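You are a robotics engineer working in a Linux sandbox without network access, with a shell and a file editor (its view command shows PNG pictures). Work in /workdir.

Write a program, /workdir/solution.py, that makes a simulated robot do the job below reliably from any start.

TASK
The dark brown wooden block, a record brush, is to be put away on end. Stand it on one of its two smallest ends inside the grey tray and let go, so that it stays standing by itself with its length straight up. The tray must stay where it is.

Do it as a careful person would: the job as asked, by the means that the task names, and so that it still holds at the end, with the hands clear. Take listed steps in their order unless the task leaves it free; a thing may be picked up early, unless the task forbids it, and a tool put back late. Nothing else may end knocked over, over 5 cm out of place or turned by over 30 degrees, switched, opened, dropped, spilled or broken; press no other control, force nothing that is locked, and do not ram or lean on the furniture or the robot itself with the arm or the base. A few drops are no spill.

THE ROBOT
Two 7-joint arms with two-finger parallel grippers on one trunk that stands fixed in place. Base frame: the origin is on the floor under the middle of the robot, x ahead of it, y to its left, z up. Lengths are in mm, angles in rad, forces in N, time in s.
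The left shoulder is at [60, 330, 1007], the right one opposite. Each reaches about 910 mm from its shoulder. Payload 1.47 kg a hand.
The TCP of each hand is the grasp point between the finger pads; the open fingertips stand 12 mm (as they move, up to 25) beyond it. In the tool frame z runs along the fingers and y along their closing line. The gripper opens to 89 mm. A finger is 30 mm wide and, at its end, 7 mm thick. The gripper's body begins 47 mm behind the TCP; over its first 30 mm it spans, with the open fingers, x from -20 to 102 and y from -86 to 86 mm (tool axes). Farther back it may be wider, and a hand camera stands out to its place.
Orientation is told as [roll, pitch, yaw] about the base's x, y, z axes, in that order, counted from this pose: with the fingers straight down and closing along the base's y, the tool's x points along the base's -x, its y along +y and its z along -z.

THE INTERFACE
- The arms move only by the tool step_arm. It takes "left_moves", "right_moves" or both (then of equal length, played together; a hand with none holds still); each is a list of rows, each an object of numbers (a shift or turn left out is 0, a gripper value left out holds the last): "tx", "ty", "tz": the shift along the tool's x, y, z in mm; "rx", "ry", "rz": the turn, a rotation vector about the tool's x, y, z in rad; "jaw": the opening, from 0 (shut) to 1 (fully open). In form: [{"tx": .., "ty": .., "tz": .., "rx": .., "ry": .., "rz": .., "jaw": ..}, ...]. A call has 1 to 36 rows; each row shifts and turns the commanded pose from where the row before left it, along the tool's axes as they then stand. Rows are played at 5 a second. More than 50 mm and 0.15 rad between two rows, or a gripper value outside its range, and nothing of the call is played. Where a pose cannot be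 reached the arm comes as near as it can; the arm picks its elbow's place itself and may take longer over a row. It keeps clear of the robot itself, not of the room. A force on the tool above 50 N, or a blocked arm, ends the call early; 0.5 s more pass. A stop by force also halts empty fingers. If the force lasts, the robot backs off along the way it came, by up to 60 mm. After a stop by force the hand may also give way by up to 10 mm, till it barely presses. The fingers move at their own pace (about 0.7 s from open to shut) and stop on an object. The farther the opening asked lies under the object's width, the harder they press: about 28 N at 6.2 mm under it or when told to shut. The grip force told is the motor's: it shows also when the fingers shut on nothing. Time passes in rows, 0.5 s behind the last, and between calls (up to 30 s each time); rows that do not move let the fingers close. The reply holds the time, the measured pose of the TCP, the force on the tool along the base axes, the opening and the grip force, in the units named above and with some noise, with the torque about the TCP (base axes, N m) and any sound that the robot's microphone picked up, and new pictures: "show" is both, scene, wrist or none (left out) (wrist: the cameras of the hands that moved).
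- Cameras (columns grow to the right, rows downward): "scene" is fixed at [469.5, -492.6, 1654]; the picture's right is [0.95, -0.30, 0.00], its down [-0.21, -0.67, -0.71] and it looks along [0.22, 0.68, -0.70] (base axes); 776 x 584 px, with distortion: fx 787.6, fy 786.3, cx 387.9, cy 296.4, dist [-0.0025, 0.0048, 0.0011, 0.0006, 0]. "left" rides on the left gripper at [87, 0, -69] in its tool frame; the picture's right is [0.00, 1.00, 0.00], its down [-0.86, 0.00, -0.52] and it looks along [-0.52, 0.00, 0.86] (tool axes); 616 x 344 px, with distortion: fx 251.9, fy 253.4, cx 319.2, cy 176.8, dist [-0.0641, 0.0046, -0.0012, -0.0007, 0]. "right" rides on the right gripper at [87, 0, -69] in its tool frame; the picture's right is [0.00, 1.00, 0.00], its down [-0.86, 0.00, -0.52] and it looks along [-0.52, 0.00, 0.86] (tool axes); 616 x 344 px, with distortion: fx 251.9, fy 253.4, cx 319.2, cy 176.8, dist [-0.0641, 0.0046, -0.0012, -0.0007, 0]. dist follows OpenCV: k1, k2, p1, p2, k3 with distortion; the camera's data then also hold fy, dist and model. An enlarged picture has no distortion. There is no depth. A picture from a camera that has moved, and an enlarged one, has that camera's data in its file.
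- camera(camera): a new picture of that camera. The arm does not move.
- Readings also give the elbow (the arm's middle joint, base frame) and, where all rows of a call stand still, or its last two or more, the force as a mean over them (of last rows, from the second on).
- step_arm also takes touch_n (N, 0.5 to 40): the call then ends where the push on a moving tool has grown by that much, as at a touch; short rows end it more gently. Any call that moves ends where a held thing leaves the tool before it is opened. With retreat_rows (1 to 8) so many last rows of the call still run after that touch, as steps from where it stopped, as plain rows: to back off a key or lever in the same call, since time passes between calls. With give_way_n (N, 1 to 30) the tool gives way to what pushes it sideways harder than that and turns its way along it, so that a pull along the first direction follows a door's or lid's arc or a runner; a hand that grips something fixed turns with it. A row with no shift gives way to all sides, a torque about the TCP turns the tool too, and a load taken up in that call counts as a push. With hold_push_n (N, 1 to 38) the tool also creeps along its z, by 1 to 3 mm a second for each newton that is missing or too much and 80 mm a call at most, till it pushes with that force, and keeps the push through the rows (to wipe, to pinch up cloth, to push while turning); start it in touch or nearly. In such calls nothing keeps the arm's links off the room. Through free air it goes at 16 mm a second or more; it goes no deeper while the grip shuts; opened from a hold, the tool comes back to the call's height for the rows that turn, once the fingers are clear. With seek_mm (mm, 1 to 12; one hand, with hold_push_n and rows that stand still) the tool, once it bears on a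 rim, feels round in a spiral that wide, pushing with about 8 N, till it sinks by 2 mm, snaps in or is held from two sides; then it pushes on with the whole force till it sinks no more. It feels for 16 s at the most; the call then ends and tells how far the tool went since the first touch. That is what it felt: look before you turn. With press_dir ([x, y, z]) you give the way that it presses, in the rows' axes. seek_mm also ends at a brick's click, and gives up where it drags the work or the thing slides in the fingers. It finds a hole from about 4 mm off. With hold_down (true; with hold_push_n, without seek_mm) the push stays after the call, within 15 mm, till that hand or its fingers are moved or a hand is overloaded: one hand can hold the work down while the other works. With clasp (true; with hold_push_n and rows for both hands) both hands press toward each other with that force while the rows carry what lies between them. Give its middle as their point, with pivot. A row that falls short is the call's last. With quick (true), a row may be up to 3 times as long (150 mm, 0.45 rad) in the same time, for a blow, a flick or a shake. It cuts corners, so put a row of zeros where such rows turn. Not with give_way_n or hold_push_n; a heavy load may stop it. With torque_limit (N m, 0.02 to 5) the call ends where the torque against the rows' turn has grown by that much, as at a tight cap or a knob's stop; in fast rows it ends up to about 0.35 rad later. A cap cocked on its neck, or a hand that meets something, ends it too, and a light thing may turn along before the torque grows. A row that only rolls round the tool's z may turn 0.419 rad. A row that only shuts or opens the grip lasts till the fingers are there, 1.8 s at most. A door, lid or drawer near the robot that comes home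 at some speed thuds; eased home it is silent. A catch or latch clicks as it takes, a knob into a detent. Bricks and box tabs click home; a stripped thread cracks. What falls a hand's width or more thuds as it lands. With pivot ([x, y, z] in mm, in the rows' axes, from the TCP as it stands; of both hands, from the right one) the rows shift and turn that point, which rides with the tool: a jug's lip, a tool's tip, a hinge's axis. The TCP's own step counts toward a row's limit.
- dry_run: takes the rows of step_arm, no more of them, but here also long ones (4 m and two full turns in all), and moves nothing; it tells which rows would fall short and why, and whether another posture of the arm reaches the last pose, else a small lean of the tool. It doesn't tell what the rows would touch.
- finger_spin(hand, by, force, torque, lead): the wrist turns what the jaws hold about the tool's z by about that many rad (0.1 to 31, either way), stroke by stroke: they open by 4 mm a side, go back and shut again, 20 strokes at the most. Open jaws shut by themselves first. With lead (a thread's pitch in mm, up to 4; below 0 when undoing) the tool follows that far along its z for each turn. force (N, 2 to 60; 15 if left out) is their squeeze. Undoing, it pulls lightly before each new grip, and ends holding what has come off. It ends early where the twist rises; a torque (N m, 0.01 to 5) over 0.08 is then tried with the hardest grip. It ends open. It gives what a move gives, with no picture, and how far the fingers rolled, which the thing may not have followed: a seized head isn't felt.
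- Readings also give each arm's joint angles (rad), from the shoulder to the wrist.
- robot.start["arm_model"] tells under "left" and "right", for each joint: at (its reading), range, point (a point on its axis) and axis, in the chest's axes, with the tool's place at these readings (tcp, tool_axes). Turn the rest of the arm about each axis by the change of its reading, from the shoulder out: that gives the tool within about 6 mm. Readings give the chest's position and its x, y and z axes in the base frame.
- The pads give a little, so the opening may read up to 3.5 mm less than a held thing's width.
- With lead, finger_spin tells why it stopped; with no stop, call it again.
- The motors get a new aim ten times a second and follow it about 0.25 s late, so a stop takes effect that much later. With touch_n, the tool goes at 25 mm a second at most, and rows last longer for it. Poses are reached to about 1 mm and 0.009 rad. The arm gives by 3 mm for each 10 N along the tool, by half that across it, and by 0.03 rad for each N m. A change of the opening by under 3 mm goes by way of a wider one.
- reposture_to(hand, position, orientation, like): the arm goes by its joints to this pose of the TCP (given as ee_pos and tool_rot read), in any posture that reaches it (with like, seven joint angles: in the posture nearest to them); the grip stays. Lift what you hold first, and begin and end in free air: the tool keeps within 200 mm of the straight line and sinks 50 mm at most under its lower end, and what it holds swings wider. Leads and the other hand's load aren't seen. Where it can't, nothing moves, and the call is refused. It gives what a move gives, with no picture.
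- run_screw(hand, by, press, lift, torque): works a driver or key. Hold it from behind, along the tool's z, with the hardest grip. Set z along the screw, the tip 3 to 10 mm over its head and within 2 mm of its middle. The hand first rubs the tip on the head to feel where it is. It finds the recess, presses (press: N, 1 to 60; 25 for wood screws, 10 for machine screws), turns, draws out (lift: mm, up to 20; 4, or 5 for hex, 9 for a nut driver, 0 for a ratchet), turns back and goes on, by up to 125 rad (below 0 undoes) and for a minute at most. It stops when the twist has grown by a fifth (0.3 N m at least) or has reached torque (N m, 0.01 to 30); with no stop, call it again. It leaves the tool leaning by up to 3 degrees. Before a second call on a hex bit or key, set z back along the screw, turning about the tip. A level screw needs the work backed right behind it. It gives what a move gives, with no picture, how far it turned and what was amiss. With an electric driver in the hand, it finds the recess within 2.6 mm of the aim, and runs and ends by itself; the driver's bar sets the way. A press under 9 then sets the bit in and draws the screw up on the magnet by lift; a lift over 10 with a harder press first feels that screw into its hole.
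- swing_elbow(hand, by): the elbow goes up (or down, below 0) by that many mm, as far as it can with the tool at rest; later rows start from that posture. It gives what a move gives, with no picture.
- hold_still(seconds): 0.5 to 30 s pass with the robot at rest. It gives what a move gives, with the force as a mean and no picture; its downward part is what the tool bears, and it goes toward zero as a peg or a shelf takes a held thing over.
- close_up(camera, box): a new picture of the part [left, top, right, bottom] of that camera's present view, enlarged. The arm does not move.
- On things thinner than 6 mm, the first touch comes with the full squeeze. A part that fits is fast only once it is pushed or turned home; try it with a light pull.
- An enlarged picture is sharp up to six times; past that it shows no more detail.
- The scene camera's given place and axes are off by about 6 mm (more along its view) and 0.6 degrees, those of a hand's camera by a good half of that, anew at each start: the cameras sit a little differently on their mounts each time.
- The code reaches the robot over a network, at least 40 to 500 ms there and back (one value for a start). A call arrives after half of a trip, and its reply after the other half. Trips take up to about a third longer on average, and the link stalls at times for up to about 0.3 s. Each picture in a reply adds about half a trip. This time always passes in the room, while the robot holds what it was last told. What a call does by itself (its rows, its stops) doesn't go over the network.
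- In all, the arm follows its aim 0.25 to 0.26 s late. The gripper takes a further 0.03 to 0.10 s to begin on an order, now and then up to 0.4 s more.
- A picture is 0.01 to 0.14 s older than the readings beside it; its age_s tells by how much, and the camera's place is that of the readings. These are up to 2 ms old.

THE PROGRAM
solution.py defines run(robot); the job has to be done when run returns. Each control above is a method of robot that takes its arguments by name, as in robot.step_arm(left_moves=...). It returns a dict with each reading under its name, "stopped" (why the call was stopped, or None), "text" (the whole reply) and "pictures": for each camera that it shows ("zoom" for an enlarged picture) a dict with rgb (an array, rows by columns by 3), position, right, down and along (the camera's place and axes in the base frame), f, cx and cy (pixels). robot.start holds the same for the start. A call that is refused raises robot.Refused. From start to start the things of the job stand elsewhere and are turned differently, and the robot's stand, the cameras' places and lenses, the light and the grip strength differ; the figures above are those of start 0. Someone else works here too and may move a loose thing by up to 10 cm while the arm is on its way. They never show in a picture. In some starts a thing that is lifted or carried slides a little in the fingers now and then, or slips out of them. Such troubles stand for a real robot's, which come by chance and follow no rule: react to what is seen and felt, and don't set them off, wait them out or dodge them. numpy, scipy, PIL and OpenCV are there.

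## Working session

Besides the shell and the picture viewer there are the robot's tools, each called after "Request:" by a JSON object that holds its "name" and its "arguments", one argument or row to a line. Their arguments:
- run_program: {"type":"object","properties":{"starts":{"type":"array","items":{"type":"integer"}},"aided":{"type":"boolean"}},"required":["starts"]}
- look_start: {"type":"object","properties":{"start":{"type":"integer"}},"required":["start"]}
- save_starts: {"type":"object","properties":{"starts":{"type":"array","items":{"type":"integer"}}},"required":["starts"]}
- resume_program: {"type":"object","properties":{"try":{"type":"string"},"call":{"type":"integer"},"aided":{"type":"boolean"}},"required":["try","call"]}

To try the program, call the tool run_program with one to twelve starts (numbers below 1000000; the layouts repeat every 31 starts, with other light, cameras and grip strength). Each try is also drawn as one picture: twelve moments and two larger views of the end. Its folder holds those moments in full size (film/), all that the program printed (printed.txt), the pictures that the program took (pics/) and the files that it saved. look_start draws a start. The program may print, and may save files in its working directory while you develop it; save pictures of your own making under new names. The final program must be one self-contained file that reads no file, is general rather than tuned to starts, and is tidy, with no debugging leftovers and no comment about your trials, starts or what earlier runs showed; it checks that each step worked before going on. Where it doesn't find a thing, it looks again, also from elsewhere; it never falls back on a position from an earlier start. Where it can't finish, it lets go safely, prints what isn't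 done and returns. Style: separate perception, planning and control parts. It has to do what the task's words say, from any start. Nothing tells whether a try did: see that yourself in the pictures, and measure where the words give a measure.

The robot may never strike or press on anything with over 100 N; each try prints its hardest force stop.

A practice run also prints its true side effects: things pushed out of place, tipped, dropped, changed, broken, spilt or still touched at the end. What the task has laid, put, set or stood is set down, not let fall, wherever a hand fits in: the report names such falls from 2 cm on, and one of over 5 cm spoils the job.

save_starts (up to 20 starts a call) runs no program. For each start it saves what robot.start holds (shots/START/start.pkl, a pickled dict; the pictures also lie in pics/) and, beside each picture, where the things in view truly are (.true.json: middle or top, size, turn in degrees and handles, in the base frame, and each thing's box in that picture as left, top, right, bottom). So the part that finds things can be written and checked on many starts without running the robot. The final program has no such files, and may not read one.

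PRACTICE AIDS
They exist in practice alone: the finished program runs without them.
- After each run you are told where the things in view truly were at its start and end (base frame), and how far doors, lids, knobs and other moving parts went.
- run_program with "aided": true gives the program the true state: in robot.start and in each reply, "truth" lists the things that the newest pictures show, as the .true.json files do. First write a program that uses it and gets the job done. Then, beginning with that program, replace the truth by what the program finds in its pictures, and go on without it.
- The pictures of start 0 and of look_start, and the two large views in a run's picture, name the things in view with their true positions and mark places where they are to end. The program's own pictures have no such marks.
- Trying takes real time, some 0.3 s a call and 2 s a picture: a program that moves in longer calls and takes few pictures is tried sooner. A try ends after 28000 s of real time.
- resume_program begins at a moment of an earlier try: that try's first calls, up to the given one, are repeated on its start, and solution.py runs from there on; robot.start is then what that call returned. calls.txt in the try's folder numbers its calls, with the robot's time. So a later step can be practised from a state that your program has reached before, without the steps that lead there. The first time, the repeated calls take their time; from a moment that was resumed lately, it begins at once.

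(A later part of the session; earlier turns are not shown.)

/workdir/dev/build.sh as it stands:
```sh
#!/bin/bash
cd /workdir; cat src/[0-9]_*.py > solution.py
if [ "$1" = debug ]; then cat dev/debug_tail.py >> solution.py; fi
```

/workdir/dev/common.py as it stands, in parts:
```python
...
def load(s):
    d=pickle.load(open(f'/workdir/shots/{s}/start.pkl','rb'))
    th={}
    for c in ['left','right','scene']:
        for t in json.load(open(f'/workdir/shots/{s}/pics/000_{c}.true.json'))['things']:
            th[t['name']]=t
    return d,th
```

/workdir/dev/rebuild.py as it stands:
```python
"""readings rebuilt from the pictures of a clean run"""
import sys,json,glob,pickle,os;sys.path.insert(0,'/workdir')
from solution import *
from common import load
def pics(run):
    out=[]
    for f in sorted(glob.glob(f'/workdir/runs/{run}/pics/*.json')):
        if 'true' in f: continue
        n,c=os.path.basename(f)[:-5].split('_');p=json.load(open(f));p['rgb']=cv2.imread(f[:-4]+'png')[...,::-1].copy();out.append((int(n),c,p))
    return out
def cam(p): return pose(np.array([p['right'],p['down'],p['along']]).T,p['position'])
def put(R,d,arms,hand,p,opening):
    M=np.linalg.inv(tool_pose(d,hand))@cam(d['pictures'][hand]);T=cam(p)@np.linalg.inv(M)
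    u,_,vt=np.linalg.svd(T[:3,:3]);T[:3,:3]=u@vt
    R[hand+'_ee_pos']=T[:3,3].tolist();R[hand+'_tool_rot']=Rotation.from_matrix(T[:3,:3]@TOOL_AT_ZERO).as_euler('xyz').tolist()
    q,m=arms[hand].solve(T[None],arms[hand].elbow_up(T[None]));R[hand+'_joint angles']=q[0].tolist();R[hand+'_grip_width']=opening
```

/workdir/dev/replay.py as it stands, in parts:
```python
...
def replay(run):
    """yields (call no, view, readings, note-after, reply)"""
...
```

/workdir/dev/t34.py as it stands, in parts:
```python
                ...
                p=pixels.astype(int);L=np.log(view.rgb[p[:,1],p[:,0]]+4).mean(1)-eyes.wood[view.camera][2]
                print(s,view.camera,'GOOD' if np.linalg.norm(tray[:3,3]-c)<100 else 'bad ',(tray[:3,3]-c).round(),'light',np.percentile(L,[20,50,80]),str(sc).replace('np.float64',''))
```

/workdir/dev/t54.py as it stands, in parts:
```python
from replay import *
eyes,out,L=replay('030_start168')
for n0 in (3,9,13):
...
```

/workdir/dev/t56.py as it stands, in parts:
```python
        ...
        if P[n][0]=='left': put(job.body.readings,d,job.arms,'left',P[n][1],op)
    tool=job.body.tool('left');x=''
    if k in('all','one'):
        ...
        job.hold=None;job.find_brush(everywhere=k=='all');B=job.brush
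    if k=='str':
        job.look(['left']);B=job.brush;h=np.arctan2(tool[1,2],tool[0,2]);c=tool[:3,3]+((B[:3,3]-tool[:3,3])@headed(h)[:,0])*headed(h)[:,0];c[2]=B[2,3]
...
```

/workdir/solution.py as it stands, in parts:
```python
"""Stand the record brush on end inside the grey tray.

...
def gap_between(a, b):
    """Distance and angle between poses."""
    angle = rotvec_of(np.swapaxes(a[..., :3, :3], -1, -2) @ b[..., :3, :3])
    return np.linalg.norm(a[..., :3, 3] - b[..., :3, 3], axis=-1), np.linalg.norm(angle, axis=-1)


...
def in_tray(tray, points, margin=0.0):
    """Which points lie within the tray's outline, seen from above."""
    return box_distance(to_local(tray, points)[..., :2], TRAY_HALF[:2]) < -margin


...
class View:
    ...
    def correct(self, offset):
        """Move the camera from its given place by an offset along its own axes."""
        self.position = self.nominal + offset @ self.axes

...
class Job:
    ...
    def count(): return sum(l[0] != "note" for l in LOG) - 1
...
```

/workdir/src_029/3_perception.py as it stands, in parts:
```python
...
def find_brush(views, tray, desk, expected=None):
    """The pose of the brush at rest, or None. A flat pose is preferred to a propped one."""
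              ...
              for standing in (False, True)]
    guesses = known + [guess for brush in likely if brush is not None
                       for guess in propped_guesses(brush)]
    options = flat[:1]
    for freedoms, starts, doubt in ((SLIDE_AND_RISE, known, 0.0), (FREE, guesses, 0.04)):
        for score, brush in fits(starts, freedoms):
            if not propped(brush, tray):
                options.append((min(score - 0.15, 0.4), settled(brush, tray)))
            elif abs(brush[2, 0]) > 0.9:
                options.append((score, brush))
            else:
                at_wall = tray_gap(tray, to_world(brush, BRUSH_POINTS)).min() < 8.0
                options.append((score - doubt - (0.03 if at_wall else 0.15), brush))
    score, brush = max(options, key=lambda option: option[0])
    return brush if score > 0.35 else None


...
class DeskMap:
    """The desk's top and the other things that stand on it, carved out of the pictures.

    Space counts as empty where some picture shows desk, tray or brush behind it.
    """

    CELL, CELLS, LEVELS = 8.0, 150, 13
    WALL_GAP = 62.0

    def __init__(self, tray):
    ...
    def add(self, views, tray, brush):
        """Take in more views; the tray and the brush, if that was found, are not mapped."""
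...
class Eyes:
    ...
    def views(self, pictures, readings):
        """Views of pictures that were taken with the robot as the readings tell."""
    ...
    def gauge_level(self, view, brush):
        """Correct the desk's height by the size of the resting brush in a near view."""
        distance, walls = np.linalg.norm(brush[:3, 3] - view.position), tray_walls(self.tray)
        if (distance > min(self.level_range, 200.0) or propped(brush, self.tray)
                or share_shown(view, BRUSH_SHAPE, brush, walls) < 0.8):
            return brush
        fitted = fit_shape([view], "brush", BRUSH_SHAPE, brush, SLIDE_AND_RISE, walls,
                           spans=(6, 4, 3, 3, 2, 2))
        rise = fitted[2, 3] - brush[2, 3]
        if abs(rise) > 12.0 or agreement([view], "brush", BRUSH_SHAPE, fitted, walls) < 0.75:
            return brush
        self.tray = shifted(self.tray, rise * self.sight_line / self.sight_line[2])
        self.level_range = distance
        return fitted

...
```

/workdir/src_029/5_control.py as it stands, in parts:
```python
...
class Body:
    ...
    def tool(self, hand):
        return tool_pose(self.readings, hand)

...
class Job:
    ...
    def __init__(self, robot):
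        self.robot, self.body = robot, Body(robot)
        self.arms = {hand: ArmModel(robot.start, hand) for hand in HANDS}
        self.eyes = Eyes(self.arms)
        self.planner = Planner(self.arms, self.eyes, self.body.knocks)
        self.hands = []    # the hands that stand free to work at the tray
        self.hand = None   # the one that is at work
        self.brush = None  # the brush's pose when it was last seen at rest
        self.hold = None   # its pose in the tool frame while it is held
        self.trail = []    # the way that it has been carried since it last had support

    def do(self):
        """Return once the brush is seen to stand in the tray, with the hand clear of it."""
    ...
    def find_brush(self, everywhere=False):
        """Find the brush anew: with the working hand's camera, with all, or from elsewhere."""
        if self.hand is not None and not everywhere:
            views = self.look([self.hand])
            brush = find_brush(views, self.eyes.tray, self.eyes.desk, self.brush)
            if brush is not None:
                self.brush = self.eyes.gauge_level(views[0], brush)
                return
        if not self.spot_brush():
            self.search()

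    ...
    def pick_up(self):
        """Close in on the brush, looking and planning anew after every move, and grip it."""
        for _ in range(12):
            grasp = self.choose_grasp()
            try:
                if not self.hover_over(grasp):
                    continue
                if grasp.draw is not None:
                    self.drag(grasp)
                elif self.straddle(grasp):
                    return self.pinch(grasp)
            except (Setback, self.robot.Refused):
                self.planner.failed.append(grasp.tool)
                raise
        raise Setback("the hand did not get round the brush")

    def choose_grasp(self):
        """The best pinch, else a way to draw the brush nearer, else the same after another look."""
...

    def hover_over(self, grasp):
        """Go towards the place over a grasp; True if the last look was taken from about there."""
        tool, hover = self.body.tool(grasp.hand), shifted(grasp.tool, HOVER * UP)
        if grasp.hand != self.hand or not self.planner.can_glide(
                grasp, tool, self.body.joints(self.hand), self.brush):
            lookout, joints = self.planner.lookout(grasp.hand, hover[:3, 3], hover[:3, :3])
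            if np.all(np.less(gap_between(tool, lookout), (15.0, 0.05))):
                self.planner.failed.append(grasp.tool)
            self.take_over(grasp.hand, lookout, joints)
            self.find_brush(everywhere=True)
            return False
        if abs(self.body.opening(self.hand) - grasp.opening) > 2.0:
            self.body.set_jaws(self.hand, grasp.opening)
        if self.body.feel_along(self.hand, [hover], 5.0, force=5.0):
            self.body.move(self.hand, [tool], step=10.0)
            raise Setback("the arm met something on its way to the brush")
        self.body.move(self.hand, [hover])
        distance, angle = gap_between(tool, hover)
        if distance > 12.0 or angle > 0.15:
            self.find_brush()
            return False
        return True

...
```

View /workdir/dev/m5.png

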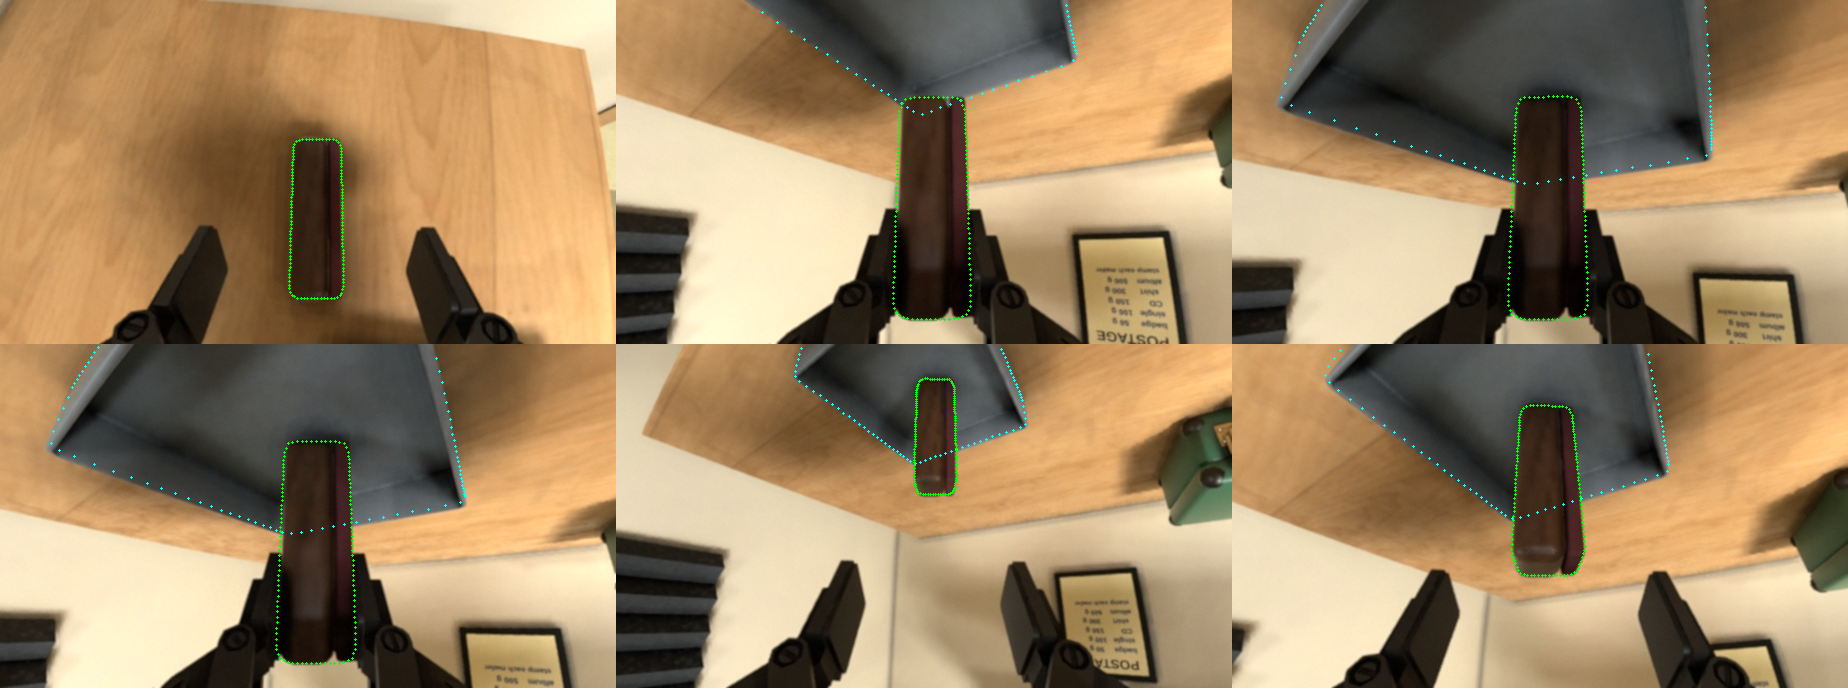

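```bash
cd /workdir/dev && sed -e "s/    tool=job.body.tool('left');x=''/    tool=job.body.tool('left');x=''\n    if k=='one': print('   range',job.eyes.level_range,np.linalg.norm(job.brush[:3,3]-P[ns[0]][1]['position']))\n    if ns[0]==82: job.eyes.level_range=200/" t56.py > t57.py && python t57.py 2>&1 | sed 's/np.float64//g' | tail -32
```

```text
hold (24, 25, 26) True tray [ 2.2  2.  -2. ] 43.8 brush [860.6 -72.  899.7] el 0.0
all (30, 31, 32)  tray [-1.   2.7 -2. ] 44.8 brush [842.7 108.9 864. ] el 0.0
all (37, 38, 39)  tray [-0.4  2.4 -2. ] 44.8 brush [841.3 107.1 864. ] el 0.0
   range 175.09853830500882 183.50825358473085
one (43,)  tray [-0.4  2.4 -2. ] 44.8 brush [841.  108.5 864. ] el 0.0
str (49,)  tray [-0.4  2.4 -2. ] 44.8 brush [841.  108.5 864. ] el 0.0
hold (54, 55, 56) True tray [-0.4  2.4 -2. ] 44.8 brush [851.4 104.  874.2] el 0.1
hold (59, 60, 61) False tray [-0.4  2.4 -2. ] 44.8 brush [851.2 104.2 879.5] el 0.1
hold (64, 65, 66) False tray [-0.4  2.4 -2. ] 44.8 brush [869.5  83.6 879.7] el 0.0
hold (70, 71) False tray [-0.4  2.4 -2. ] 44.8 brush [869.1  84.6 860.7] el 0.1
all (75, 76, 77)  tray [-0.4  2.4 -2. ] 44.8 brush [867.2  83.9 864. ] el -0.0
   range 175.09853830500882 172.16206076002507
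one (82,)  tray [-1.3  1.8 -9. ] 44.8 brush [865.4  86.4 857. ] el 0.0
str (88,)  tray [-1.3  1.8 -9. ] 44.8 brush [865.4  86.4 857. ] el 0.0
hold (93, 94, 95) False tray [-1.3  1.8 -9. ] 44.8 brush [866.7  86.5 940.5] el -0.5
hold (99, 100, 101) False tray [17.2 11.  -9. ] 50.6 brush [681.2 116.9 978.3] el -88.8
hold (104, 105, 106) False tray [17.2 11.  -9. ] 50.6 brush [699.  128.5 978. ] el -88.7
   track False [('left', (0.6), (0.05))]
hold (108, 109, 110, 111) True tray [13.  16.4 -9. ] 44.9 brush [699.3 128.3 906.8] el -88.6
   track False [('left', (0.54), (0.3)), ('scene', (0.79), (0.45))]
hold (114, 115, 116, 117) False tray [13.  16.4 -9. ] 44.9 brush [698.5 128.3 908.9] el -88.6
   track False [('left', (0.59), (0.25)), ('scene', (0.77), (0.42))]
hold (119, 120, 121, 122) False tray [13.  16.4 -9. ] 44.9 brush [694.6 133.1 907.9] el -88.3
   track False [('left', (0.59), (0.27))]
hold (124, 125, 126, 127) False tray [13.  16.4 -9. ] 44.9 brush [695.1 133.3 907.5] el -88.4
   track False [('scene', (1.0), (0.42)), ('left', (0.62), (0.11)), ('right', (0.58), (0.29))]
all (130, 131, 132)  tray [13.7  8.6 -9. ] 48.3 brush [700.8 136.2 901. ] el -80.7
   track False [('scene', (1.0), (0.45)), ('left', (0.64), (0.41)), ('right', (0.6), (0.37))]
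all (133, 134, 135)  tray [13.7  8.6 -9. ] 48.3 brush [698.9 135.6 897. ] el -90.0
   range 175.91409245027916 153.36402473576356
   track False [('left', (0.66), (0.19))]
one (140, 141, 142)  tray [ 5.   6.4 -0.4] 48.3 brush [692.7 133.6 905.6] el -90.0
```

```bash
cd /workdir && python - <<'E'
def sub(f,a,b):
    s=open(f).read();assert s.count(a)==1,(f,a,s.count(a));open(f,'w').write(s.replace(a,b))
P,C='src/3_perception.py','src/5_control.py'
sub(P,"            elif abs(brush[2, 0]) > 0.9:\n","            elif abs(brush[2, 0]) > 0.9 and in_tray(tray, brush[:3, 3]):\n")
sub(P,'''"""Correct the desk's height by the size of the resting brush in a near view."""''',
      '''"""Correct the desk's height by the size of the brush, cloth side down, in a near view."""''')
sub(C,'''        self.trail = []    # the way that it has been carried since it last had support
''','''        self.trail = []    # the way that it has been carried since it last had support
        self.handled = False  # once it has been, it may lie on any side
''')
sub(C,'''        self.hands = []    # the hands that stand free to work at the tray
        self.hand = None   # the one that is at work
        self.brush = None  # the brush's pose when it was last seen at rest
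        self.hold = None   # its pose in the tool frame while it is held
        self.trail = []    # the way that it has been carried since it last had support
        self.handled = False  # once it has been, it may lie on any side
''','''        self.hands = []       # the hands that stand free to work at the tray
        self.hand = None      # the one that is at work
        self.brush = None     # the brush's pose when it was last seen at rest
        self.hold = None      # its pose in the tool frame while it is held
        self.trail = []       # the way that it has been carried since it last had support
        self.handled = False  # once it has been handled, it may lie on any side
''')
sub(C,"                self.brush = self.eyes.gauge_level(views[0], brush)\n",
      "                self.brush = brush if self.handled else self.eyes.gauge_level(views[0], brush)\n")
sub(C,'''        for _ in range(12):
            grasp = self.choose_grasp()
            try:
                if not self.hover_over(grasp):
                    continue
                if grasp.draw is not None:
''','''        visited = []
        for _ in range(12):
            grasp = self.choose_grasp()
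            visited.append(self.body.tool(grasp.hand))
            try:
                if not self.hover_over(grasp, visited):
                    continue
                self.handled = True
                if grasp.draw is not None:
''')
sub(C,'''    def hover_over(self, grasp):
        """Go towards the place over a grasp; True if the last look was taken from about there."""
''','''    def hover_over(self, grasp, visited):
        """Go towards the place over a grasp; True if the last look was taken from about there.

        A grasp that only leads back to a pose already visited counts as failed.
        """
''')
sub(C,'''            if np.all(np.less(gap_between(tool, lookout), (15.0, 0.05))):
''','''            distances, angles = gap_between(np.array(visited), lookout)
            if np.any((distances < 15.0) & (angles < 0.05)):
''')
E
dev/build.sh && awk 'length>100' solution.py | wc -l && cd dev && cat > t58.py <<'E'
from replay import *
from common import load
eyes,out,L=replay('030_start168');d,th=load(168);V=eyes.views(d['pictures'],d);eyes.desk.add([v for v in V if v.camera!='right'],eyes.tray,None)
for n0 in (3,5,13,21,29,37,87):
    sel=[o for o in out if o[0] in (n0,n0+1)];V=[o[1] for o in sel];s=sel[0][3][1]
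    for v in V: v.correct(s['offsets'][v.camera])
    for e in (None,s['brush']):
        b=find_brush(V,s['tray'],eyes.desk,e);print(n0,b[:3,3]-th['record brush']['centre'],round(b[2,0],2),end=' | ')
    print()
E
python t58.py; sed -i "s/    if k=='str':/    if k=='str':\n        job.handled=True/" t57.py; python t57.py 2>&1 | sed 's/np.float64//g' | tail -11
```

```text
0
3 [ 1.5 -2.5 -2.6] 0.0 | 3 [ 1.5 -2.5 -2.6] 0.0 | 
5 [ 1.5 -2.6 -2.6] 0.0 | 5 [ 1.5 -2.6 -2.6] 0.0 | 
13 [ 1.4 -2.6 -2.6] 0.0 | 13 [ 1.4 -2.6 -2.6] 0.0 | 
21 [ 1.6 -2.6 -2.6] 0.0 | 21 [ 1.6 -2.6 -2.6] 0.0 | 
29 [ 1.3 -2.6 -2.6] 0.0 | 29 [ 1.3 -2.6 -2.6] 0.0 | 
37 [ 1.  -2.5 -2.6] 0.0 | 37 [ 1.  -2.5 -2.6] 0.0 | 
87 [ 1.4 -2.1 -2.6] 0.0 | 87 [ 1.4 -2.1 -2.6] 0.0 | 
hold (93, 94, 95) False tray [-0.4  2.4 -2. ] 44.8 brush [866.7  86.5 940.5] el -0.5
hold (99, 100, 101) False tray [ 4.5  4.5 -2. ] 46.9 brush [681.2 116.9 978.3] el -88.8
hold (104, 105, 106) False tray [ 4.5  4.5 -2. ] 46.9 brush [698.9 128.5 978. ] el -88.7
hold (108, 109, 110, 111) True tray [-0.6  1.5 -2. ] 44.9 brush [699.3 128.3 906.8] el -88.6
hold (114, 115, 116, 117) False tray [-1.   1.6 -2. ] 44.9 brush [698.6 128.3 908.8] el -88.6
hold (119, 120, 121, 122) False tray [-0.5  0.9 -2. ] 44.8 brush [694.6 133.1 907.9] el -88.3
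hold (124, 125, 126, 127) False tray [-0.5  1.1 -2. ] 44.9 brush [695.1 133.2 907.5] el -88.4
all (130, 131, 132)  tray [-0.5  1.1 -2. ] 44.9 brush [693.9 133.9 904. ] el -90.0
all (133, 134, 135)  tray [-0.5  1.1 -2. ] 44.9 brush [693.8 133.9 904. ] el -90.0
   range 200 144.76572893182427
one (140, 141, 142)  tray [-0.5  1.1 -2. ] 44.9 brush [693.6 134.2 904. ] el -90.0
```

```bash
cd /workdir && dev/build.sh debug
```

```text
(no output)
```

Request:
{"name": "run_program", "arguments": {
  "starts": [168,143,144,145,146,147,148,149,150,151,152,153],
  "aided": true
}}

```text
start 168: the program ran to its end; ended at 69 s after 31 calls; force stops 0; side effects: none; picture: runs/032_start168/film.png
truly, at the start (base frame, mm): record brush middle [684.0, -296.0, 866.0], turned -13.0 degrees; recycling tray middle [670.0, 0.0, 865.0], turned 0.0 degrees; stapler arm middle [630.0, 189.0, 891.0], turned to -0.0 degrees (shut 0.0, open 9.0); stapler middle [630.0, 190.0, 866.0], turned -90.0 degrees
truly, at the end (base frame, mm): record brush middle [669.0, 2.0, 906.0], turned 122.0 degrees; recycling tray middle [670.0, 0.0, 865.0], turned 0.0 degrees; stapler arm middle [630.0, 189.0, 891.0], turned to -0.0 degrees (shut 0.0, open 9.0); stapler middle [630.0, 190.0, 866.0], turned -90.0 degrees; cash box right latch middle [849.0, 257.0, 907.0], turned to 0.2 degrees (shut 0.0, open 100.0); tape dispenser middle [630.0, 400.0, 886.0], turned -90.0 degrees; cash box lid middle [939.0, 330.0, 928.0], turned to -0.2 degrees (shut 0.0, open 100.0); cash box left latch middle [849.0, 403.0, 907.0], turned to 0.2 degrees (shut 0.0, open 100.0)
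truly, parts that move: stapler arm turns from 0 (shut) to 9 (open) degrees: -0 at the start, -0 to -0 on the way, -0 at the end; cash box right latch turns from 0 (shut) to 100 (open) degrees: 0.2 at the start, 0.2 to 0.2 on the way, 0.2 at the end; cash box lid turns from 0 (shut) to 100 (open) degrees: -0.2 at the start, -0.2 to -0.2 on the way, -0.2 at the end; cash box left latch turns from 0 (shut) to 100 (open) degrees: 0.2 at the start, 0.2 to 0.2 on the way, 0.2 at the end
Done: the brush stands on end in the tray.

start 143: the program ran to its end; ended at 72 s after 35 calls; force stops 0; side effects: none; picture: runs/032_start143/film.png
truly, at the start (base frame, mm): record brush middle [923.0, 112.0, 866.0], turned 115.0 degrees; recycling tray middle [721.0, 85.0, 865.0], turned 45.0 degrees; tape dispenser middle [410.0, 339.0, 886.0], turned -45.0 degrees; stapler arm middle [560.0, 190.0, 891.0], turned to -0.0 degrees (shut 0.0, open 9.0); stapler middle [559.0, 191.0, 866.0], turned -45.0 degrees; ink pad middle [297.0, 438.0, 856.0], turned -45.0 degrees
truly, at the end (base frame, mm): record brush middle [717.0, 83.0, 906.0], turned 10.0 degrees; recycling tray middle [721.0, 85.0, 865.0], turned 45.0 degrees; stapler arm middle [560.0, 190.0, 891.0], turned to -0.0 degrees (shut 0.0, open 9.0); stapler middle [559.0, 191.0, 866.0], turned -45.0 degrees; cash box right latch middle [666.0, 393.0, 907.0], turned to 0.2 degrees (shut 0.0, open 100.0); tape dispenser middle [410.0, 339.0, 886.0], turned -45.0 degrees
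truly, parts that move: stapler arm turns from 0 (shut) to 9 (open) degrees: -0 at the start, -0 to -0 on the way, -0 at the end; cash box right latch turns from 0 (shut) to 100 (open) degrees: 0.2 at the start, 0.2 to 0.2 on the way, 0.2 at the end; cash box lid turns from 0 (shut) to 100 (open) degrees: -0.2 at the start, -0.2 to -0.2 on the way, -0.2 at the end; cash box left latch turns from 0 (shut) to 100 (open) degrees: 0.2 at the start, 0.2 to 0.2 on the way, 0.2 at the end
Done: the brush stands on end in the tray.

start 144: the program ran to its end; ended at 64 s after 34 calls; force stops 0; side effects: none; picture: runs/032_start144/film.png
truly, at the start (base frame, mm): record brush middle [937.0, 129.0, 866.0], turned -155.0 degrees; recycling tray middle [721.0, 156.0, 865.0], turned 45.0 degrees; tape dispenser middle [410.0, 410.0, 886.0], turned -45.0 degrees; stapler arm middle [560.0, 261.0, 891.0], turned to -0.0 degrees (shut 0.0, open 9.0); stapler middle [559.0, 262.0, 866.0], turned -45.0 degrees; ink pad middle [297.0, 509.0, 856.0], turned -45.0 degrees; rubber stamp middle [223.0, 569.0, 882.0], turned -45.0 degrees
truly, at the end (base frame, mm): record brush middle [721.0, 155.0, 906.0], turned -55.0 degrees; recycling tray middle [721.0, 156.0, 865.0], turned 45.0 degrees; stapler arm middle [560.0, 261.0, 891.0], turned to -0.0 degrees (shut 0.0, open 9.0); stapler middle [559.0, 262.0, 866.0], turned -45.0 degrees; cash box right latch middle [666.0, 464.0, 907.0], turned to 0.2 degrees (shut 0.0, open 100.0); cash box lid middle [678.0, 579.0, 928.0], turned to -0.2 degrees (shut 0.0, open 100.0); tape dispenser middle [410.0, 410.0, 886.0], turned -45.0 degrees; cash box left latch middle [563.0, 567.0, 907.0], turned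 to 0.2 degrees (shut 0.0, open 100.0); cash box middle [665.0, 566.0, 879.0], turned -45.0 degrees
truly, parts that move: stapler arm turns from 0 (shut) to 9 (open) degrees: -0 at the start, -0 to -0 on the way, -0 at the end; cash box right latch turns from 0 (shut) to 100 (open) degrees: 0.2 at the start, 0.2 to 0.2 on the way, 0.2 at the end; cash box lid turns from 0 (shut) to 100 (open) degrees: -0.2 at the start, -0.2 to -0.2 on the way, -0.2 at the end; cash box left latch turns from 0 (shut) to 100 (open) degrees: 0.2 at the start, 0.2 to 0.2 on the way, 0.2 at the end
Done: the brush stands on end in the tray.

start 145: the program ran to its end; ended at 72 s after 35 calls; force stops 0; side effects: none; picture: runs/032_start145/film.png
truly, at the start (base frame, mm): record brush middle [721.0, 5.0, 866.0], turned 39.0 degrees; recycling tray middle [686.0, 120.0, 865.0], turned 45.0 degrees; stapler arm middle [524.0, 225.0, 891.0], turned to -0.0 degrees (shut 0.0, open 9.0); stapler middle [523.0, 226.0, 866.0], turned -45.0 degrees; tape dispenser middle [375.0, 375.0, 886.0], turned -45.0 degrees
truly, at the end (base frame, mm): record brush middle [685.0, 123.0, 906.0], turned -174.0 degrees; recycling tray middle [686.0, 120.0, 865.0], turned 45.0 degrees; stapler arm middle [524.0, 225.0, 891.0], turned to -0.0 degrees (shut 0.0, open 9.0); stapler middle [523.0, 226.0, 866.0], turned -45.0 degrees; tape dispenser middle [375.0, 375.0, 886.0], turned -45.0 degrees; ink pad middle [262.0, 474.0, 856.0], turned -45.0 degrees; cash box right latch middle [631.0, 429.0, 907.0], turned to 0.2 degrees (shut 0.0, open 100.0); cash box left latch middle [528.0, 531.0, 907.0], turned to 0.2 degrees (shut 0.0, open 100.0); cash box lid middle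 [643.0, 543.0, 928.0], turned to -0.2 degrees (shut 0.0, open 100.0); postal scale tare button middle [410.0, 629.0, 869.0], slid to -0.0 (shut 0.0, open 2.0)
truly, parts that move: stapler arm turns from 0 (shut) to 9 (open) degrees: -0 at the start, -0 to -0 on the way, -0 at the end; cash box right latch turns from 0 (shut) to 100 (open) degrees: 0.2 at the start, 0.2 to 0.2 on the way, 0.2 at the end; cash box left latch turns from 0 (shut) to 100 (open) degrees: 0.2 at the start, 0.2 to 0.2 on the way, 0.2 at the end; cash box lid turns from 0 (shut) to 100 (open) degrees: -0.2 at the start, -0.2 to -0.2 on the way, -0.2 at the end; postal scale tare button slides from 0 (shut) to 2 (open) mm: -0 at the start, -0 to -0 on the way, -0 at the end
Done: the brush stands on end in the tray.

start 146: the program ran to its end; ended at 66 s after 35 calls; force stops 0; side effects: none; picture: runs/032_start146/film.png
truly, at the start (base frame, mm): record brush middle [861.0, 44.0, 866.0], turned 155.0 degrees; recycling tray middle [651.0, 155.0, 865.0], turned 45.0 degrees; stapler arm middle [489.0, 261.0, 891.0], turned to -0.0 degrees (shut 0.0, open 9.0); stapler middle [488.0, 262.0, 866.0], turned -45.0 degrees; tape dispenser middle [339.0, 410.0, 886.0], turned -45.0 degrees; cash box right latch middle [595.0, 464.0, 907.0], turned to 0.2 degrees (shut 0.0, open 100.0); cash box left latch middle [493.0, 567.0, 907.0], turned to 0.2 degrees (shut 0.0, open 100.0); ink pad middle [226.0, 509.0, 856.0], turned -45.0 degrees; cash box lid middle [607.0, 579.0, 928.0], turned to -0.2 degrees (shut 0.0, open 100.0)
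truly, at the end (base frame, mm): record brush middle [650.0, 156.0, 906.0], turned 23.0 degrees; recycling tray middle [651.0, 155.0, 865.0], turned 45.0 degrees; stapler arm middle [489.0, 261.0, 891.0], turned to -0.0 degrees (shut 0.0, open 9.0); stapler middle [488.0, 262.0, 866.0], turned -45.0 degrees; cash box right latch middle [595.0, 464.0, 907.0], turned to 0.2 degrees (shut 0.0, open 100.0); tape dispenser middle [339.0, 410.0, 886.0], turned -45.0 degrees
truly, parts that move: stapler arm turns from 0 (shut) to 9 (open) degrees: -0 at the start, -0 to -0 on the way, -0 at the end; cash box right latch turns from 0 (shut) to 100 (open) degrees: 0.2 at the start, 0.2 to 0.2 on the way, 0.2 at the end; cash box left latch turns from 0 (shut) to 100 (open) degrees: 0.2 at the start, 0.2 to 0.2 on the way, 0.2 at the end; cash box lid turns from 0 (shut) to 100 (open) degrees: -0.2 at the start, -0.2 to -0.2 on the way, -0.2 at the end
Done: the brush stands on end in the tray.

start 147: the program ran to its end; ended at 88 s after 42 calls; force stops 0; side effects: none; picture: runs/032_start147/film.png
truly, at the start (base frame, mm): record brush middle [819.0, 143.0, 866.0], turned -138.0 degrees; recycling tray middle [686.0, 191.0, 865.0], turned 45.0 degrees; stapler arm middle [524.0, 296.0, 891.0], turned to -0.0 degrees (shut 0.0, open 9.0); stapler middle [523.0, 297.0, 866.0], turned -45.0 degrees; tape dispenser middle [375.0, 445.0, 886.0], turned -45.0 degrees; ink pad middle [262.0, 544.0, 856.0], turned -45.0 degrees
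truly, at the end (base frame, mm): record brush middle [684.0, 195.0, 906.0], turned -52.0 degrees; recycling tray middle [686.0, 191.0, 865.0], turned 45.0 degrees; stapler arm middle [524.0, 296.0, 891.0], turned to -0.0 degrees (shut 0.0, open 9.0); stapler middle [523.0, 297.0, 866.0], turned -45.0 degrees; tape dispenser middle [375.0, 445.0, 886.0], turned -45.0 degrees; cash box lid middle [643.0, 614.0, 928.0], turned to -0.2 degrees (shut 0.0, open 100.0); cash box left latch middle [528.0, 602.0, 907.0], turned to 0.2 degrees (shut 0.0, open 100.0); cash box middle [630.0, 602.0, 879.0], turned -45.0 degrees
truly, parts that move: stapler arm turns from 0 (shut) to 9 (open) degrees: -0 at the start, -0 to -0 on the way, -0 at the end; cash box right latch turns from 0 (shut) to 100 (open) degrees: 0.2 at the start, 0.2 to 0.2 on the way, 0.2 at the end; cash box lid turns from 0 (shut) to 100 (open) degrees: -0.2 at the start, -0.2 to -0.2 on the way, -0.2 at the end; cash box left latch turns from 0 (shut) to 100 (open) degrees: 0.2 at the start, 0.2 to 0.2 on the way, 0.2 at the end
Done: the brush stands on end in the tray.

start 148: the program ran to its end; ended at 75 s after 35 calls; force stops 0; side effects: none; picture: runs/032_start148/film.png
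truly, at the start (base frame, mm): record brush middle [815.0, -76.0, 866.0], turned -120.0 degrees; recycling tray middle [686.0, 120.0, 865.0], turned 45.0 degrees; stapler arm middle [524.0, 225.0, 891.0], turned to -0.0 degrees (shut 0.0, open 9.0); tape dispenser middle [375.0, 375.0, 886.0], turned -45.0 degrees; stapler middle [523.0, 226.0, 866.0], turned -45.0 degrees; ink pad middle [262.0, 474.0, 856.0], turned -45.0 degrees; cash box right latch middle [631.0, 429.0, 907.0], turned to 0.2 degrees (shut 0.0, open 100.0)
truly, at the end (base frame, mm): record brush middle [683.0, 125.0, 906.0], turned 7.0 degrees; recycling tray middle [686.0, 120.0, 865.0], turned 45.0 degrees; stapler arm middle [524.0, 225.0, 891.0], turned to -0.0 degrees (shut 0.0, open 9.0); stapler middle [523.0, 226.0, 866.0], turned -45.0 degrees; tape dispenser middle [375.0, 375.0, 886.0], turned -45.0 degrees; cash box right latch middle [631.0, 429.0, 907.0], turned to 0.2 degrees (shut 0.0, open 100.0); ink pad middle [262.0, 474.0, 856.0], turned -45.0 degrees; cash box left latch middle [528.0, 531.0, 907.0], turned to 0.2 degrees (shut 0.0, open 100.0); rubber stamp middle [187.0, 534.0, 882.0], turned -45.0 degrees; cash box lid middle [643.0, 543.0, 928.0], turned to -0.2 degrees (shut 0.0, open 100.0); postal scale tare button middle [410.0, 629.0, 869.0], slid to -0.0 (shut 0.0, open 2.0)
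truly, parts that move: stapler arm turns from 0 (shut) to 9 (open) degrees: -0 at the start, -0 to -0 on the way, -0 at the end; cash box right latch turns from 0 (shut) to 100 (open) degrees: 0.2 at the start, 0.2 to 0.2 on the way, 0.2 at the end; cash box left latch turns from 0 (shut) to 100 (open) degrees: 0.2 at the start, 0.2 to 0.2 on the way, 0.2 at the end; cash box lid turns from 0 (shut) to 100 (open) degrees: -0.2 at the start, -0.2 to -0.2 on the way, -0.2 at the end; postal scale tare button slides from 0 (shut) to 2 (open) mm: -0 at the start, -0 to -0 on the way, -0 at the end
Done: the brush stands on end in the tray.

start 149: the program ran to its end; ended at 65 s after 35 calls; force stops 0; side effects: none; picture: runs/032_start149/film.png
truly, at the start (base frame, mm): record brush middle [875.0, -72.0, 866.0], turned -102.0 degrees; recycling tray middle [686.0, 120.0, 865.0], turned 45.0 degrees; stapler arm middle [524.0, 225.0, 891.0], turned to -0.0 degrees (shut 0.0, open 9.0); stapler middle [523.0, 226.0, 866.0], turned -45.0 degrees; tape dispenser middle [375.0, 375.0, 886.0], turned -45.0 degrees; ink pad middle [262.0, 474.0, 856.0], turned -45.0 degrees; cash box right latch middle [631.0, 429.0, 907.0], turned to 0.2 degrees (shut 0.0, open 100.0)
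truly, at the end (base frame, mm): record brush middle [689.0, 120.0, 906.0], turned 5.0 degrees; recycling tray middle [686.0, 120.0, 865.0], turned 45.0 degrees; stapler arm middle [524.0, 225.0, 891.0], turned to -0.0 degrees (shut 0.0, open 9.0); stapler middle [523.0, 226.0, 866.0], turned -45.0 degrees; tape dispenser middle [375.0, 375.0, 886.0], turned -45.0 degrees; cash box right latch middle [631.0, 429.0, 907.0], turned to 0.2 degrees (shut 0.0, open 100.0); ink pad middle [262.0, 474.0, 856.0], turned -45.0 degrees; cash box left latch middle [528.0, 531.0, 907.0], turned to 0.2 degrees (shut 0.0, open 100.0); cash box lid middle [643.0, 543.0, 928.0], turned to -0.2 degrees (shut 0.0, open 100.0); postal scale tare button middle [410.0, 629.0, 869.0], slid to -0.0 (shut 0.0, open 2.0)
truly, parts that move: stapler arm turns from 0 (shut) to 9 (open) degrees: -0 at the start, -0 to -0 on the way, -0 at the end; cash box right latch turns from 0 (shut) to 100 (open) degrees: 0.2 at the start, 0.2 to 0.2 on the way, 0.2 at the end; cash box left latch turns from 0 (shut) to 100 (open) degrees: 0.2 at the start, 0.2 to 0.2 on the way, 0.2 at the end; cash box lid turns from 0 (shut) to 100 (open) degrees: -0.2 at the start, -0.2 to -0.2 on the way, -0.2 at the end; postal scale tare button slides from 0 (shut) to 2 (open) mm: -0 at the start, -0 to -0 on the way, -0 at the end
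Done: the brush stands on end in the tray.

start 150: the program ran to its end; ended at 320 s after 150 calls; force stops 0; side effects: none; picture: runs/032_start150/film.png
truly, at the start (base frame, mm): record brush middle [788.0, 36.0, 866.0], turned -116.0 degrees; recycling tray middle [686.0, 120.0, 865.0], turned 45.0 degrees; stapler arm middle [524.0, 225.0, 891.0], turned to -0.0 degrees (shut 0.0, open 9.0); tape dispenser middle [375.0, 375.0, 886.0], turned -45.0 degrees; stapler middle [523.0, 226.0, 866.0], turned -45.0 degrees; ink pad middle [262.0, 474.0, 856.0], turned -45.0 degrees; cash box right latch middle [631.0, 429.0, 907.0], turned to 0.2 degrees (shut 0.0, open 100.0); cash box left latch middle [528.0, 531.0, 907.0], turned to 0.2 degrees (shut 0.0, open 100.0); rubber stamp middle [187.0, 534.0, 882.0], turned -45.0 degrees
truly, at the end (base frame, mm): record brush middle [672.0, 131.0, 906.0], turned 77.0 degrees; recycling tray middle [673.0, 132.0, 865.0], turned 44.0 degrees; stapler arm middle [524.0, 225.0, 891.0], turned to -0.0 degrees (shut 0.0, open 9.0); stapler middle [523.0, 226.0, 866.0], turned -45.0 degrees; tape dispenser middle [375.0, 375.0, 886.0], turned -45.0 degrees; ink pad middle [262.0, 474.0, 856.0], turned -45.0 degrees; cash box right latch middle [631.0, 429.0, 907.0], turned to 0.2 degrees (shut 0.0, open 100.0); cash box left latch middle [528.0, 531.0, 907.0], turned to 0.2 degrees (shut 0.0, open 100.0); rubber stamp middle [187.0, 534.0, 882.0], turned -45.0 degrees; cash box lid middle [643.0, 544.0, 928.0], turned to -0.2 degrees (shut 0.0, open 100.0); postal scale tare button middle [409.0, 629.0, 869.0], slid to -0.0 (shut 0.0, open 2.0)
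truly, parts that move: stapler arm turns from 0 (shut) to 9 (open) degrees: -0 at the start, -0 to -0 on the way, -0 at the end; cash box right latch turns from 0 (shut) to 100 (open) degrees: 0.2 at the start, 0.2 to 0.2 on the way, 0.2 at the end; cash box left latch turns from 0 (shut) to 100 (open) degrees: 0.2 at the start, 0.2 to 0.2 on the way, 0.2 at the end; cash box lid turns from 0 (shut) to 100 (open) degrees: -0.2 at the start, -0.2 to -0.2 on the way, -0.2 at the end; postal scale tare button slides from 0 (shut) to 2 (open) mm: -0 at the start, -0 to -0 on the way, -0 at the end
Trying again: a move was stopped in row 4 (right hand): the held thing left the tool; the commanded pose is now the measured one
Trying again: a move was stopped in row 12 (right hand): the held thing left the tool; the commanded pose is now the measured one
Trying again: a move was stopped in row 3 (right hand): the held thing left the tool; the commanded pose is now the measured one
Trying again: a move was stopped in row 7 (right hand): the held thing left the tool; the commanded pose is now the measured one
Trying again: a move was stopped in row 4 (right hand): the held thing left the tool; the commanded pose is now the measured one
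Done: the brush stands on end in the tray.

start 151: the program ran to its end; ended at 62 s after 35 calls; force stops 0; side effects: none; picture: runs/032_start151/film.png
truly, at the start (base frame, mm): record brush middle [882.0, 140.0, 866.0], turned -119.0 degrees; recycling tray middle [545.0, 262.0, 865.0], turned 45.0 degrees; stapler arm middle [383.0, 367.0, 891.0], turned to -0.0 degrees (shut 0.0, open 9.0); stapler middle [382.0, 368.0, 866.0], turned -45.0 degrees; tape dispenser middle [233.0, 516.0, 886.0], turned -45.0 degrees
truly, at the end (base frame, mm): record brush middle [545.0, 260.0, 906.0], turned -38.0 degrees; recycling tray middle [545.0, 262.0, 865.0], turned 45.0 degrees; stapler arm middle [383.0, 367.0, 891.0], turned to -0.0 degrees (shut 0.0, open 9.0); stapler middle [382.0, 368.0, 866.0], turned -45.0 degrees; cash box right latch middle [489.0, 570.0, 907.0], turned to 0.2 degrees (shut 0.0, open 100.0); tape dispenser middle [233.0, 516.0, 886.0], turned -45.0 degrees; cash box lid middle [501.0, 685.0, 928.0], turned to -0.2 degrees (shut 0.0, open 100.0); cash box left latch middle [387.0, 673.0, 907.0], turned to 0.2 degrees (shut 0.0, open 100.0); cash box middle [489.0, 672.0, 879.0], turned -45.0 degrees
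truly, parts that move: stapler arm turns from 0 (shut) to 9 (open) degrees: -0 at the start, -0 to -0 on the way, -0 at the end; cash box right latch turns from 0 (shut) to 100 (open) degrees: 0.2 at the start, 0.2 to 0.2 on the way, 0.2 at the end; cash box lid turns from 0 (shut) to 100 (open) degrees: -0.2 at the start, -0.2 to -0.2 on the way, -0.2 at the end; cash box left latch turns from 0 (shut) to 100 (open) degrees: 0.2 at the start, 0.2 to 0.2 on the way, 0.2 at the end
Done: the brush stands on end in the tray.

start 152: the program ran to its end; ended at 100 s after 55 calls; force stops 0; side effects: none; picture: runs/032_start152/film.png
truly, at the start (base frame, mm): record brush middle [793.0, -17.0, 866.0], turned 6.0 degrees; recycling tray middle [686.0, 120.0, 865.0], turned 45.0 degrees; stapler arm middle [524.0, 225.0, 891.0], turned to -0.0 degrees (shut 0.0, open 9.0); stapler middle [523.0, 226.0, 866.0], turned -45.0 degrees; tape dispenser middle [375.0, 375.0, 886.0], turned -45.0 degrees; cash box right latch middle [631.0, 429.0, 907.0], turned to 0.2 degrees (shut 0.0, open 100.0); ink pad middle [262.0, 474.0, 856.0], turned -45.0 degrees; cash box left latch middle [528.0, 531.0, 907.0], turned to 0.2 degrees (shut 0.0, open 100.0); cash box lid middle [643.0, 543.0, 928.0], turned to -0.2 degrees (shut 0.0, open 100.0)
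truly, at the end (base frame, mm): record brush middle [686.0, 121.0, 906.0], turned 121.0 degrees; recycling tray middle [686.0, 120.0, 865.0], turned 45.0 degrees; stapler arm middle [524.0, 225.0, 891.0], turned to -0.0 degrees (shut 0.0, open 9.0); stapler middle [523.0, 226.0, 866.0], turned -45.0 degrees; cash box right latch middle [631.0, 429.0, 907.0], turned to 0.2 degrees (shut 0.0, open 100.0); tape dispenser middle [375.0, 375.0, 886.0], turned -45.0 degrees; cash box lid middle [643.0, 543.0, 928.0], turned to -0.2 degrees (shut 0.0, open 100.0); cash box left latch middle [528.0, 531.0, 907.0], turned to 0.2 degrees (shut 0.0, open 100.0); cash box middle [630.0, 531.0, 879.0], turned -45.0 degrees
truly, parts that move: stapler arm turns from 0 (shut) to 9 (open) degrees: -0 at the start, -0 to -0 on the way, -0 at the end; cash box right latch turns from 0 (shut) to 100 (open) degrees: 0.2 at the start, 0.2 to 0.2 on the way, 0.2 at the end; cash box left latch turns from 0 (shut) to 100 (open) degrees: 0.2 at the start, 0.2 to 0.2 on the way, 0.2 at the end; cash box lid turns from 0 (shut) to 100 (open) degrees: -0.2 at the start, -0.2 to -0.2 on the way, -0.2 at the end
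Trying again: a move was stopped in row 8 (left hand): the held thing left the tool; the commanded pose is now the measured one
Done: the brush stands on end in the tray.

start 153: the program ran to its end; ended at 62 s after 35 calls; force stops 0; side effects: none; picture: runs/032_start153/film.png
truly, at the start (base frame, mm): record brush middle [885.0, 186.0, 866.0], turned -16.0 degrees; recycling tray middle [686.0, 120.0, 865.0], turned 45.0 degrees; stapler arm middle [524.0, 225.0, 891.0], turned to -0.0 degrees (shut 0.0, open 9.0); tape dispenser middle [375.0, 375.0, 886.0], turned -45.0 degrees; stapler middle [523.0, 226.0, 866.0], turned -45.0 degrees; cash box right latch middle [631.0, 429.0, 907.0], turned to 0.2 degrees (shut 0.0, open 100.0); ink pad middle [262.0, 474.0, 856.0], turned -45.0 degrees; cash box left latch middle [528.0, 531.0, 907.0], turned to 0.2 degrees (shut 0.0, open 100.0); cash box lid middle [643.0, 544.0, 928.0], turned to -0.2 degrees (shut 0.0, open 100.0); rubber stamp middle [187.0, 534.0, 882.0], turned -45.0 degrees
truly, at the end (base frame, mm): record brush middle [685.0, 124.0, 906.0], turned 121.0 degrees; recycling tray middle [686.0, 120.0, 865.0], turned 45.0 degrees; stapler arm middle [524.0, 225.0, 891.0], turned to -0.0 degrees (shut 0.0, open 9.0); stapler middle [523.0, 226.0, 866.0], turned -45.0 degrees; cash box right latch middle [631.0, 429.0, 907.0], turned to 0.2 degrees (shut 0.0, open 100.0); cash box lid middle [643.0, 544.0, 928.0], turned to -0.2 degrees (shut 0.0, open 100.0); tape dispenser middle [375.0, 375.0, 886.0], turned -45.0 degrees; cash box left latch middle [528.0, 531.0, 907.0], turned to 0.2 degrees (shut 0.0, open 100.0); cash box middle [630.0, 531.0, 879.0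], turned -45.0 degrees
truly, parts that move: stapler arm turns from 0 (shut) to 9 (open) degrees: -0 at the start, -0 to -0 on the way, -0 at the end; cash box right latch turns from 0 (shut) to 100 (open) degrees: 0.2 at the start, 0.2 to 0.2 on the way, 0.2 at the end; cash box left latch turns from 0 (shut) to 100 (open) degrees: 0.2 at the start, 0.2 to 0.2 on the way, 0.2 at the end; cash box lid turns from 0 (shut) to 100 (open) degrees: -0.2 at the start, -0.2 to -0.2 on the way, -0.2 at the end
Done: the brush stands on end in the tray.
```

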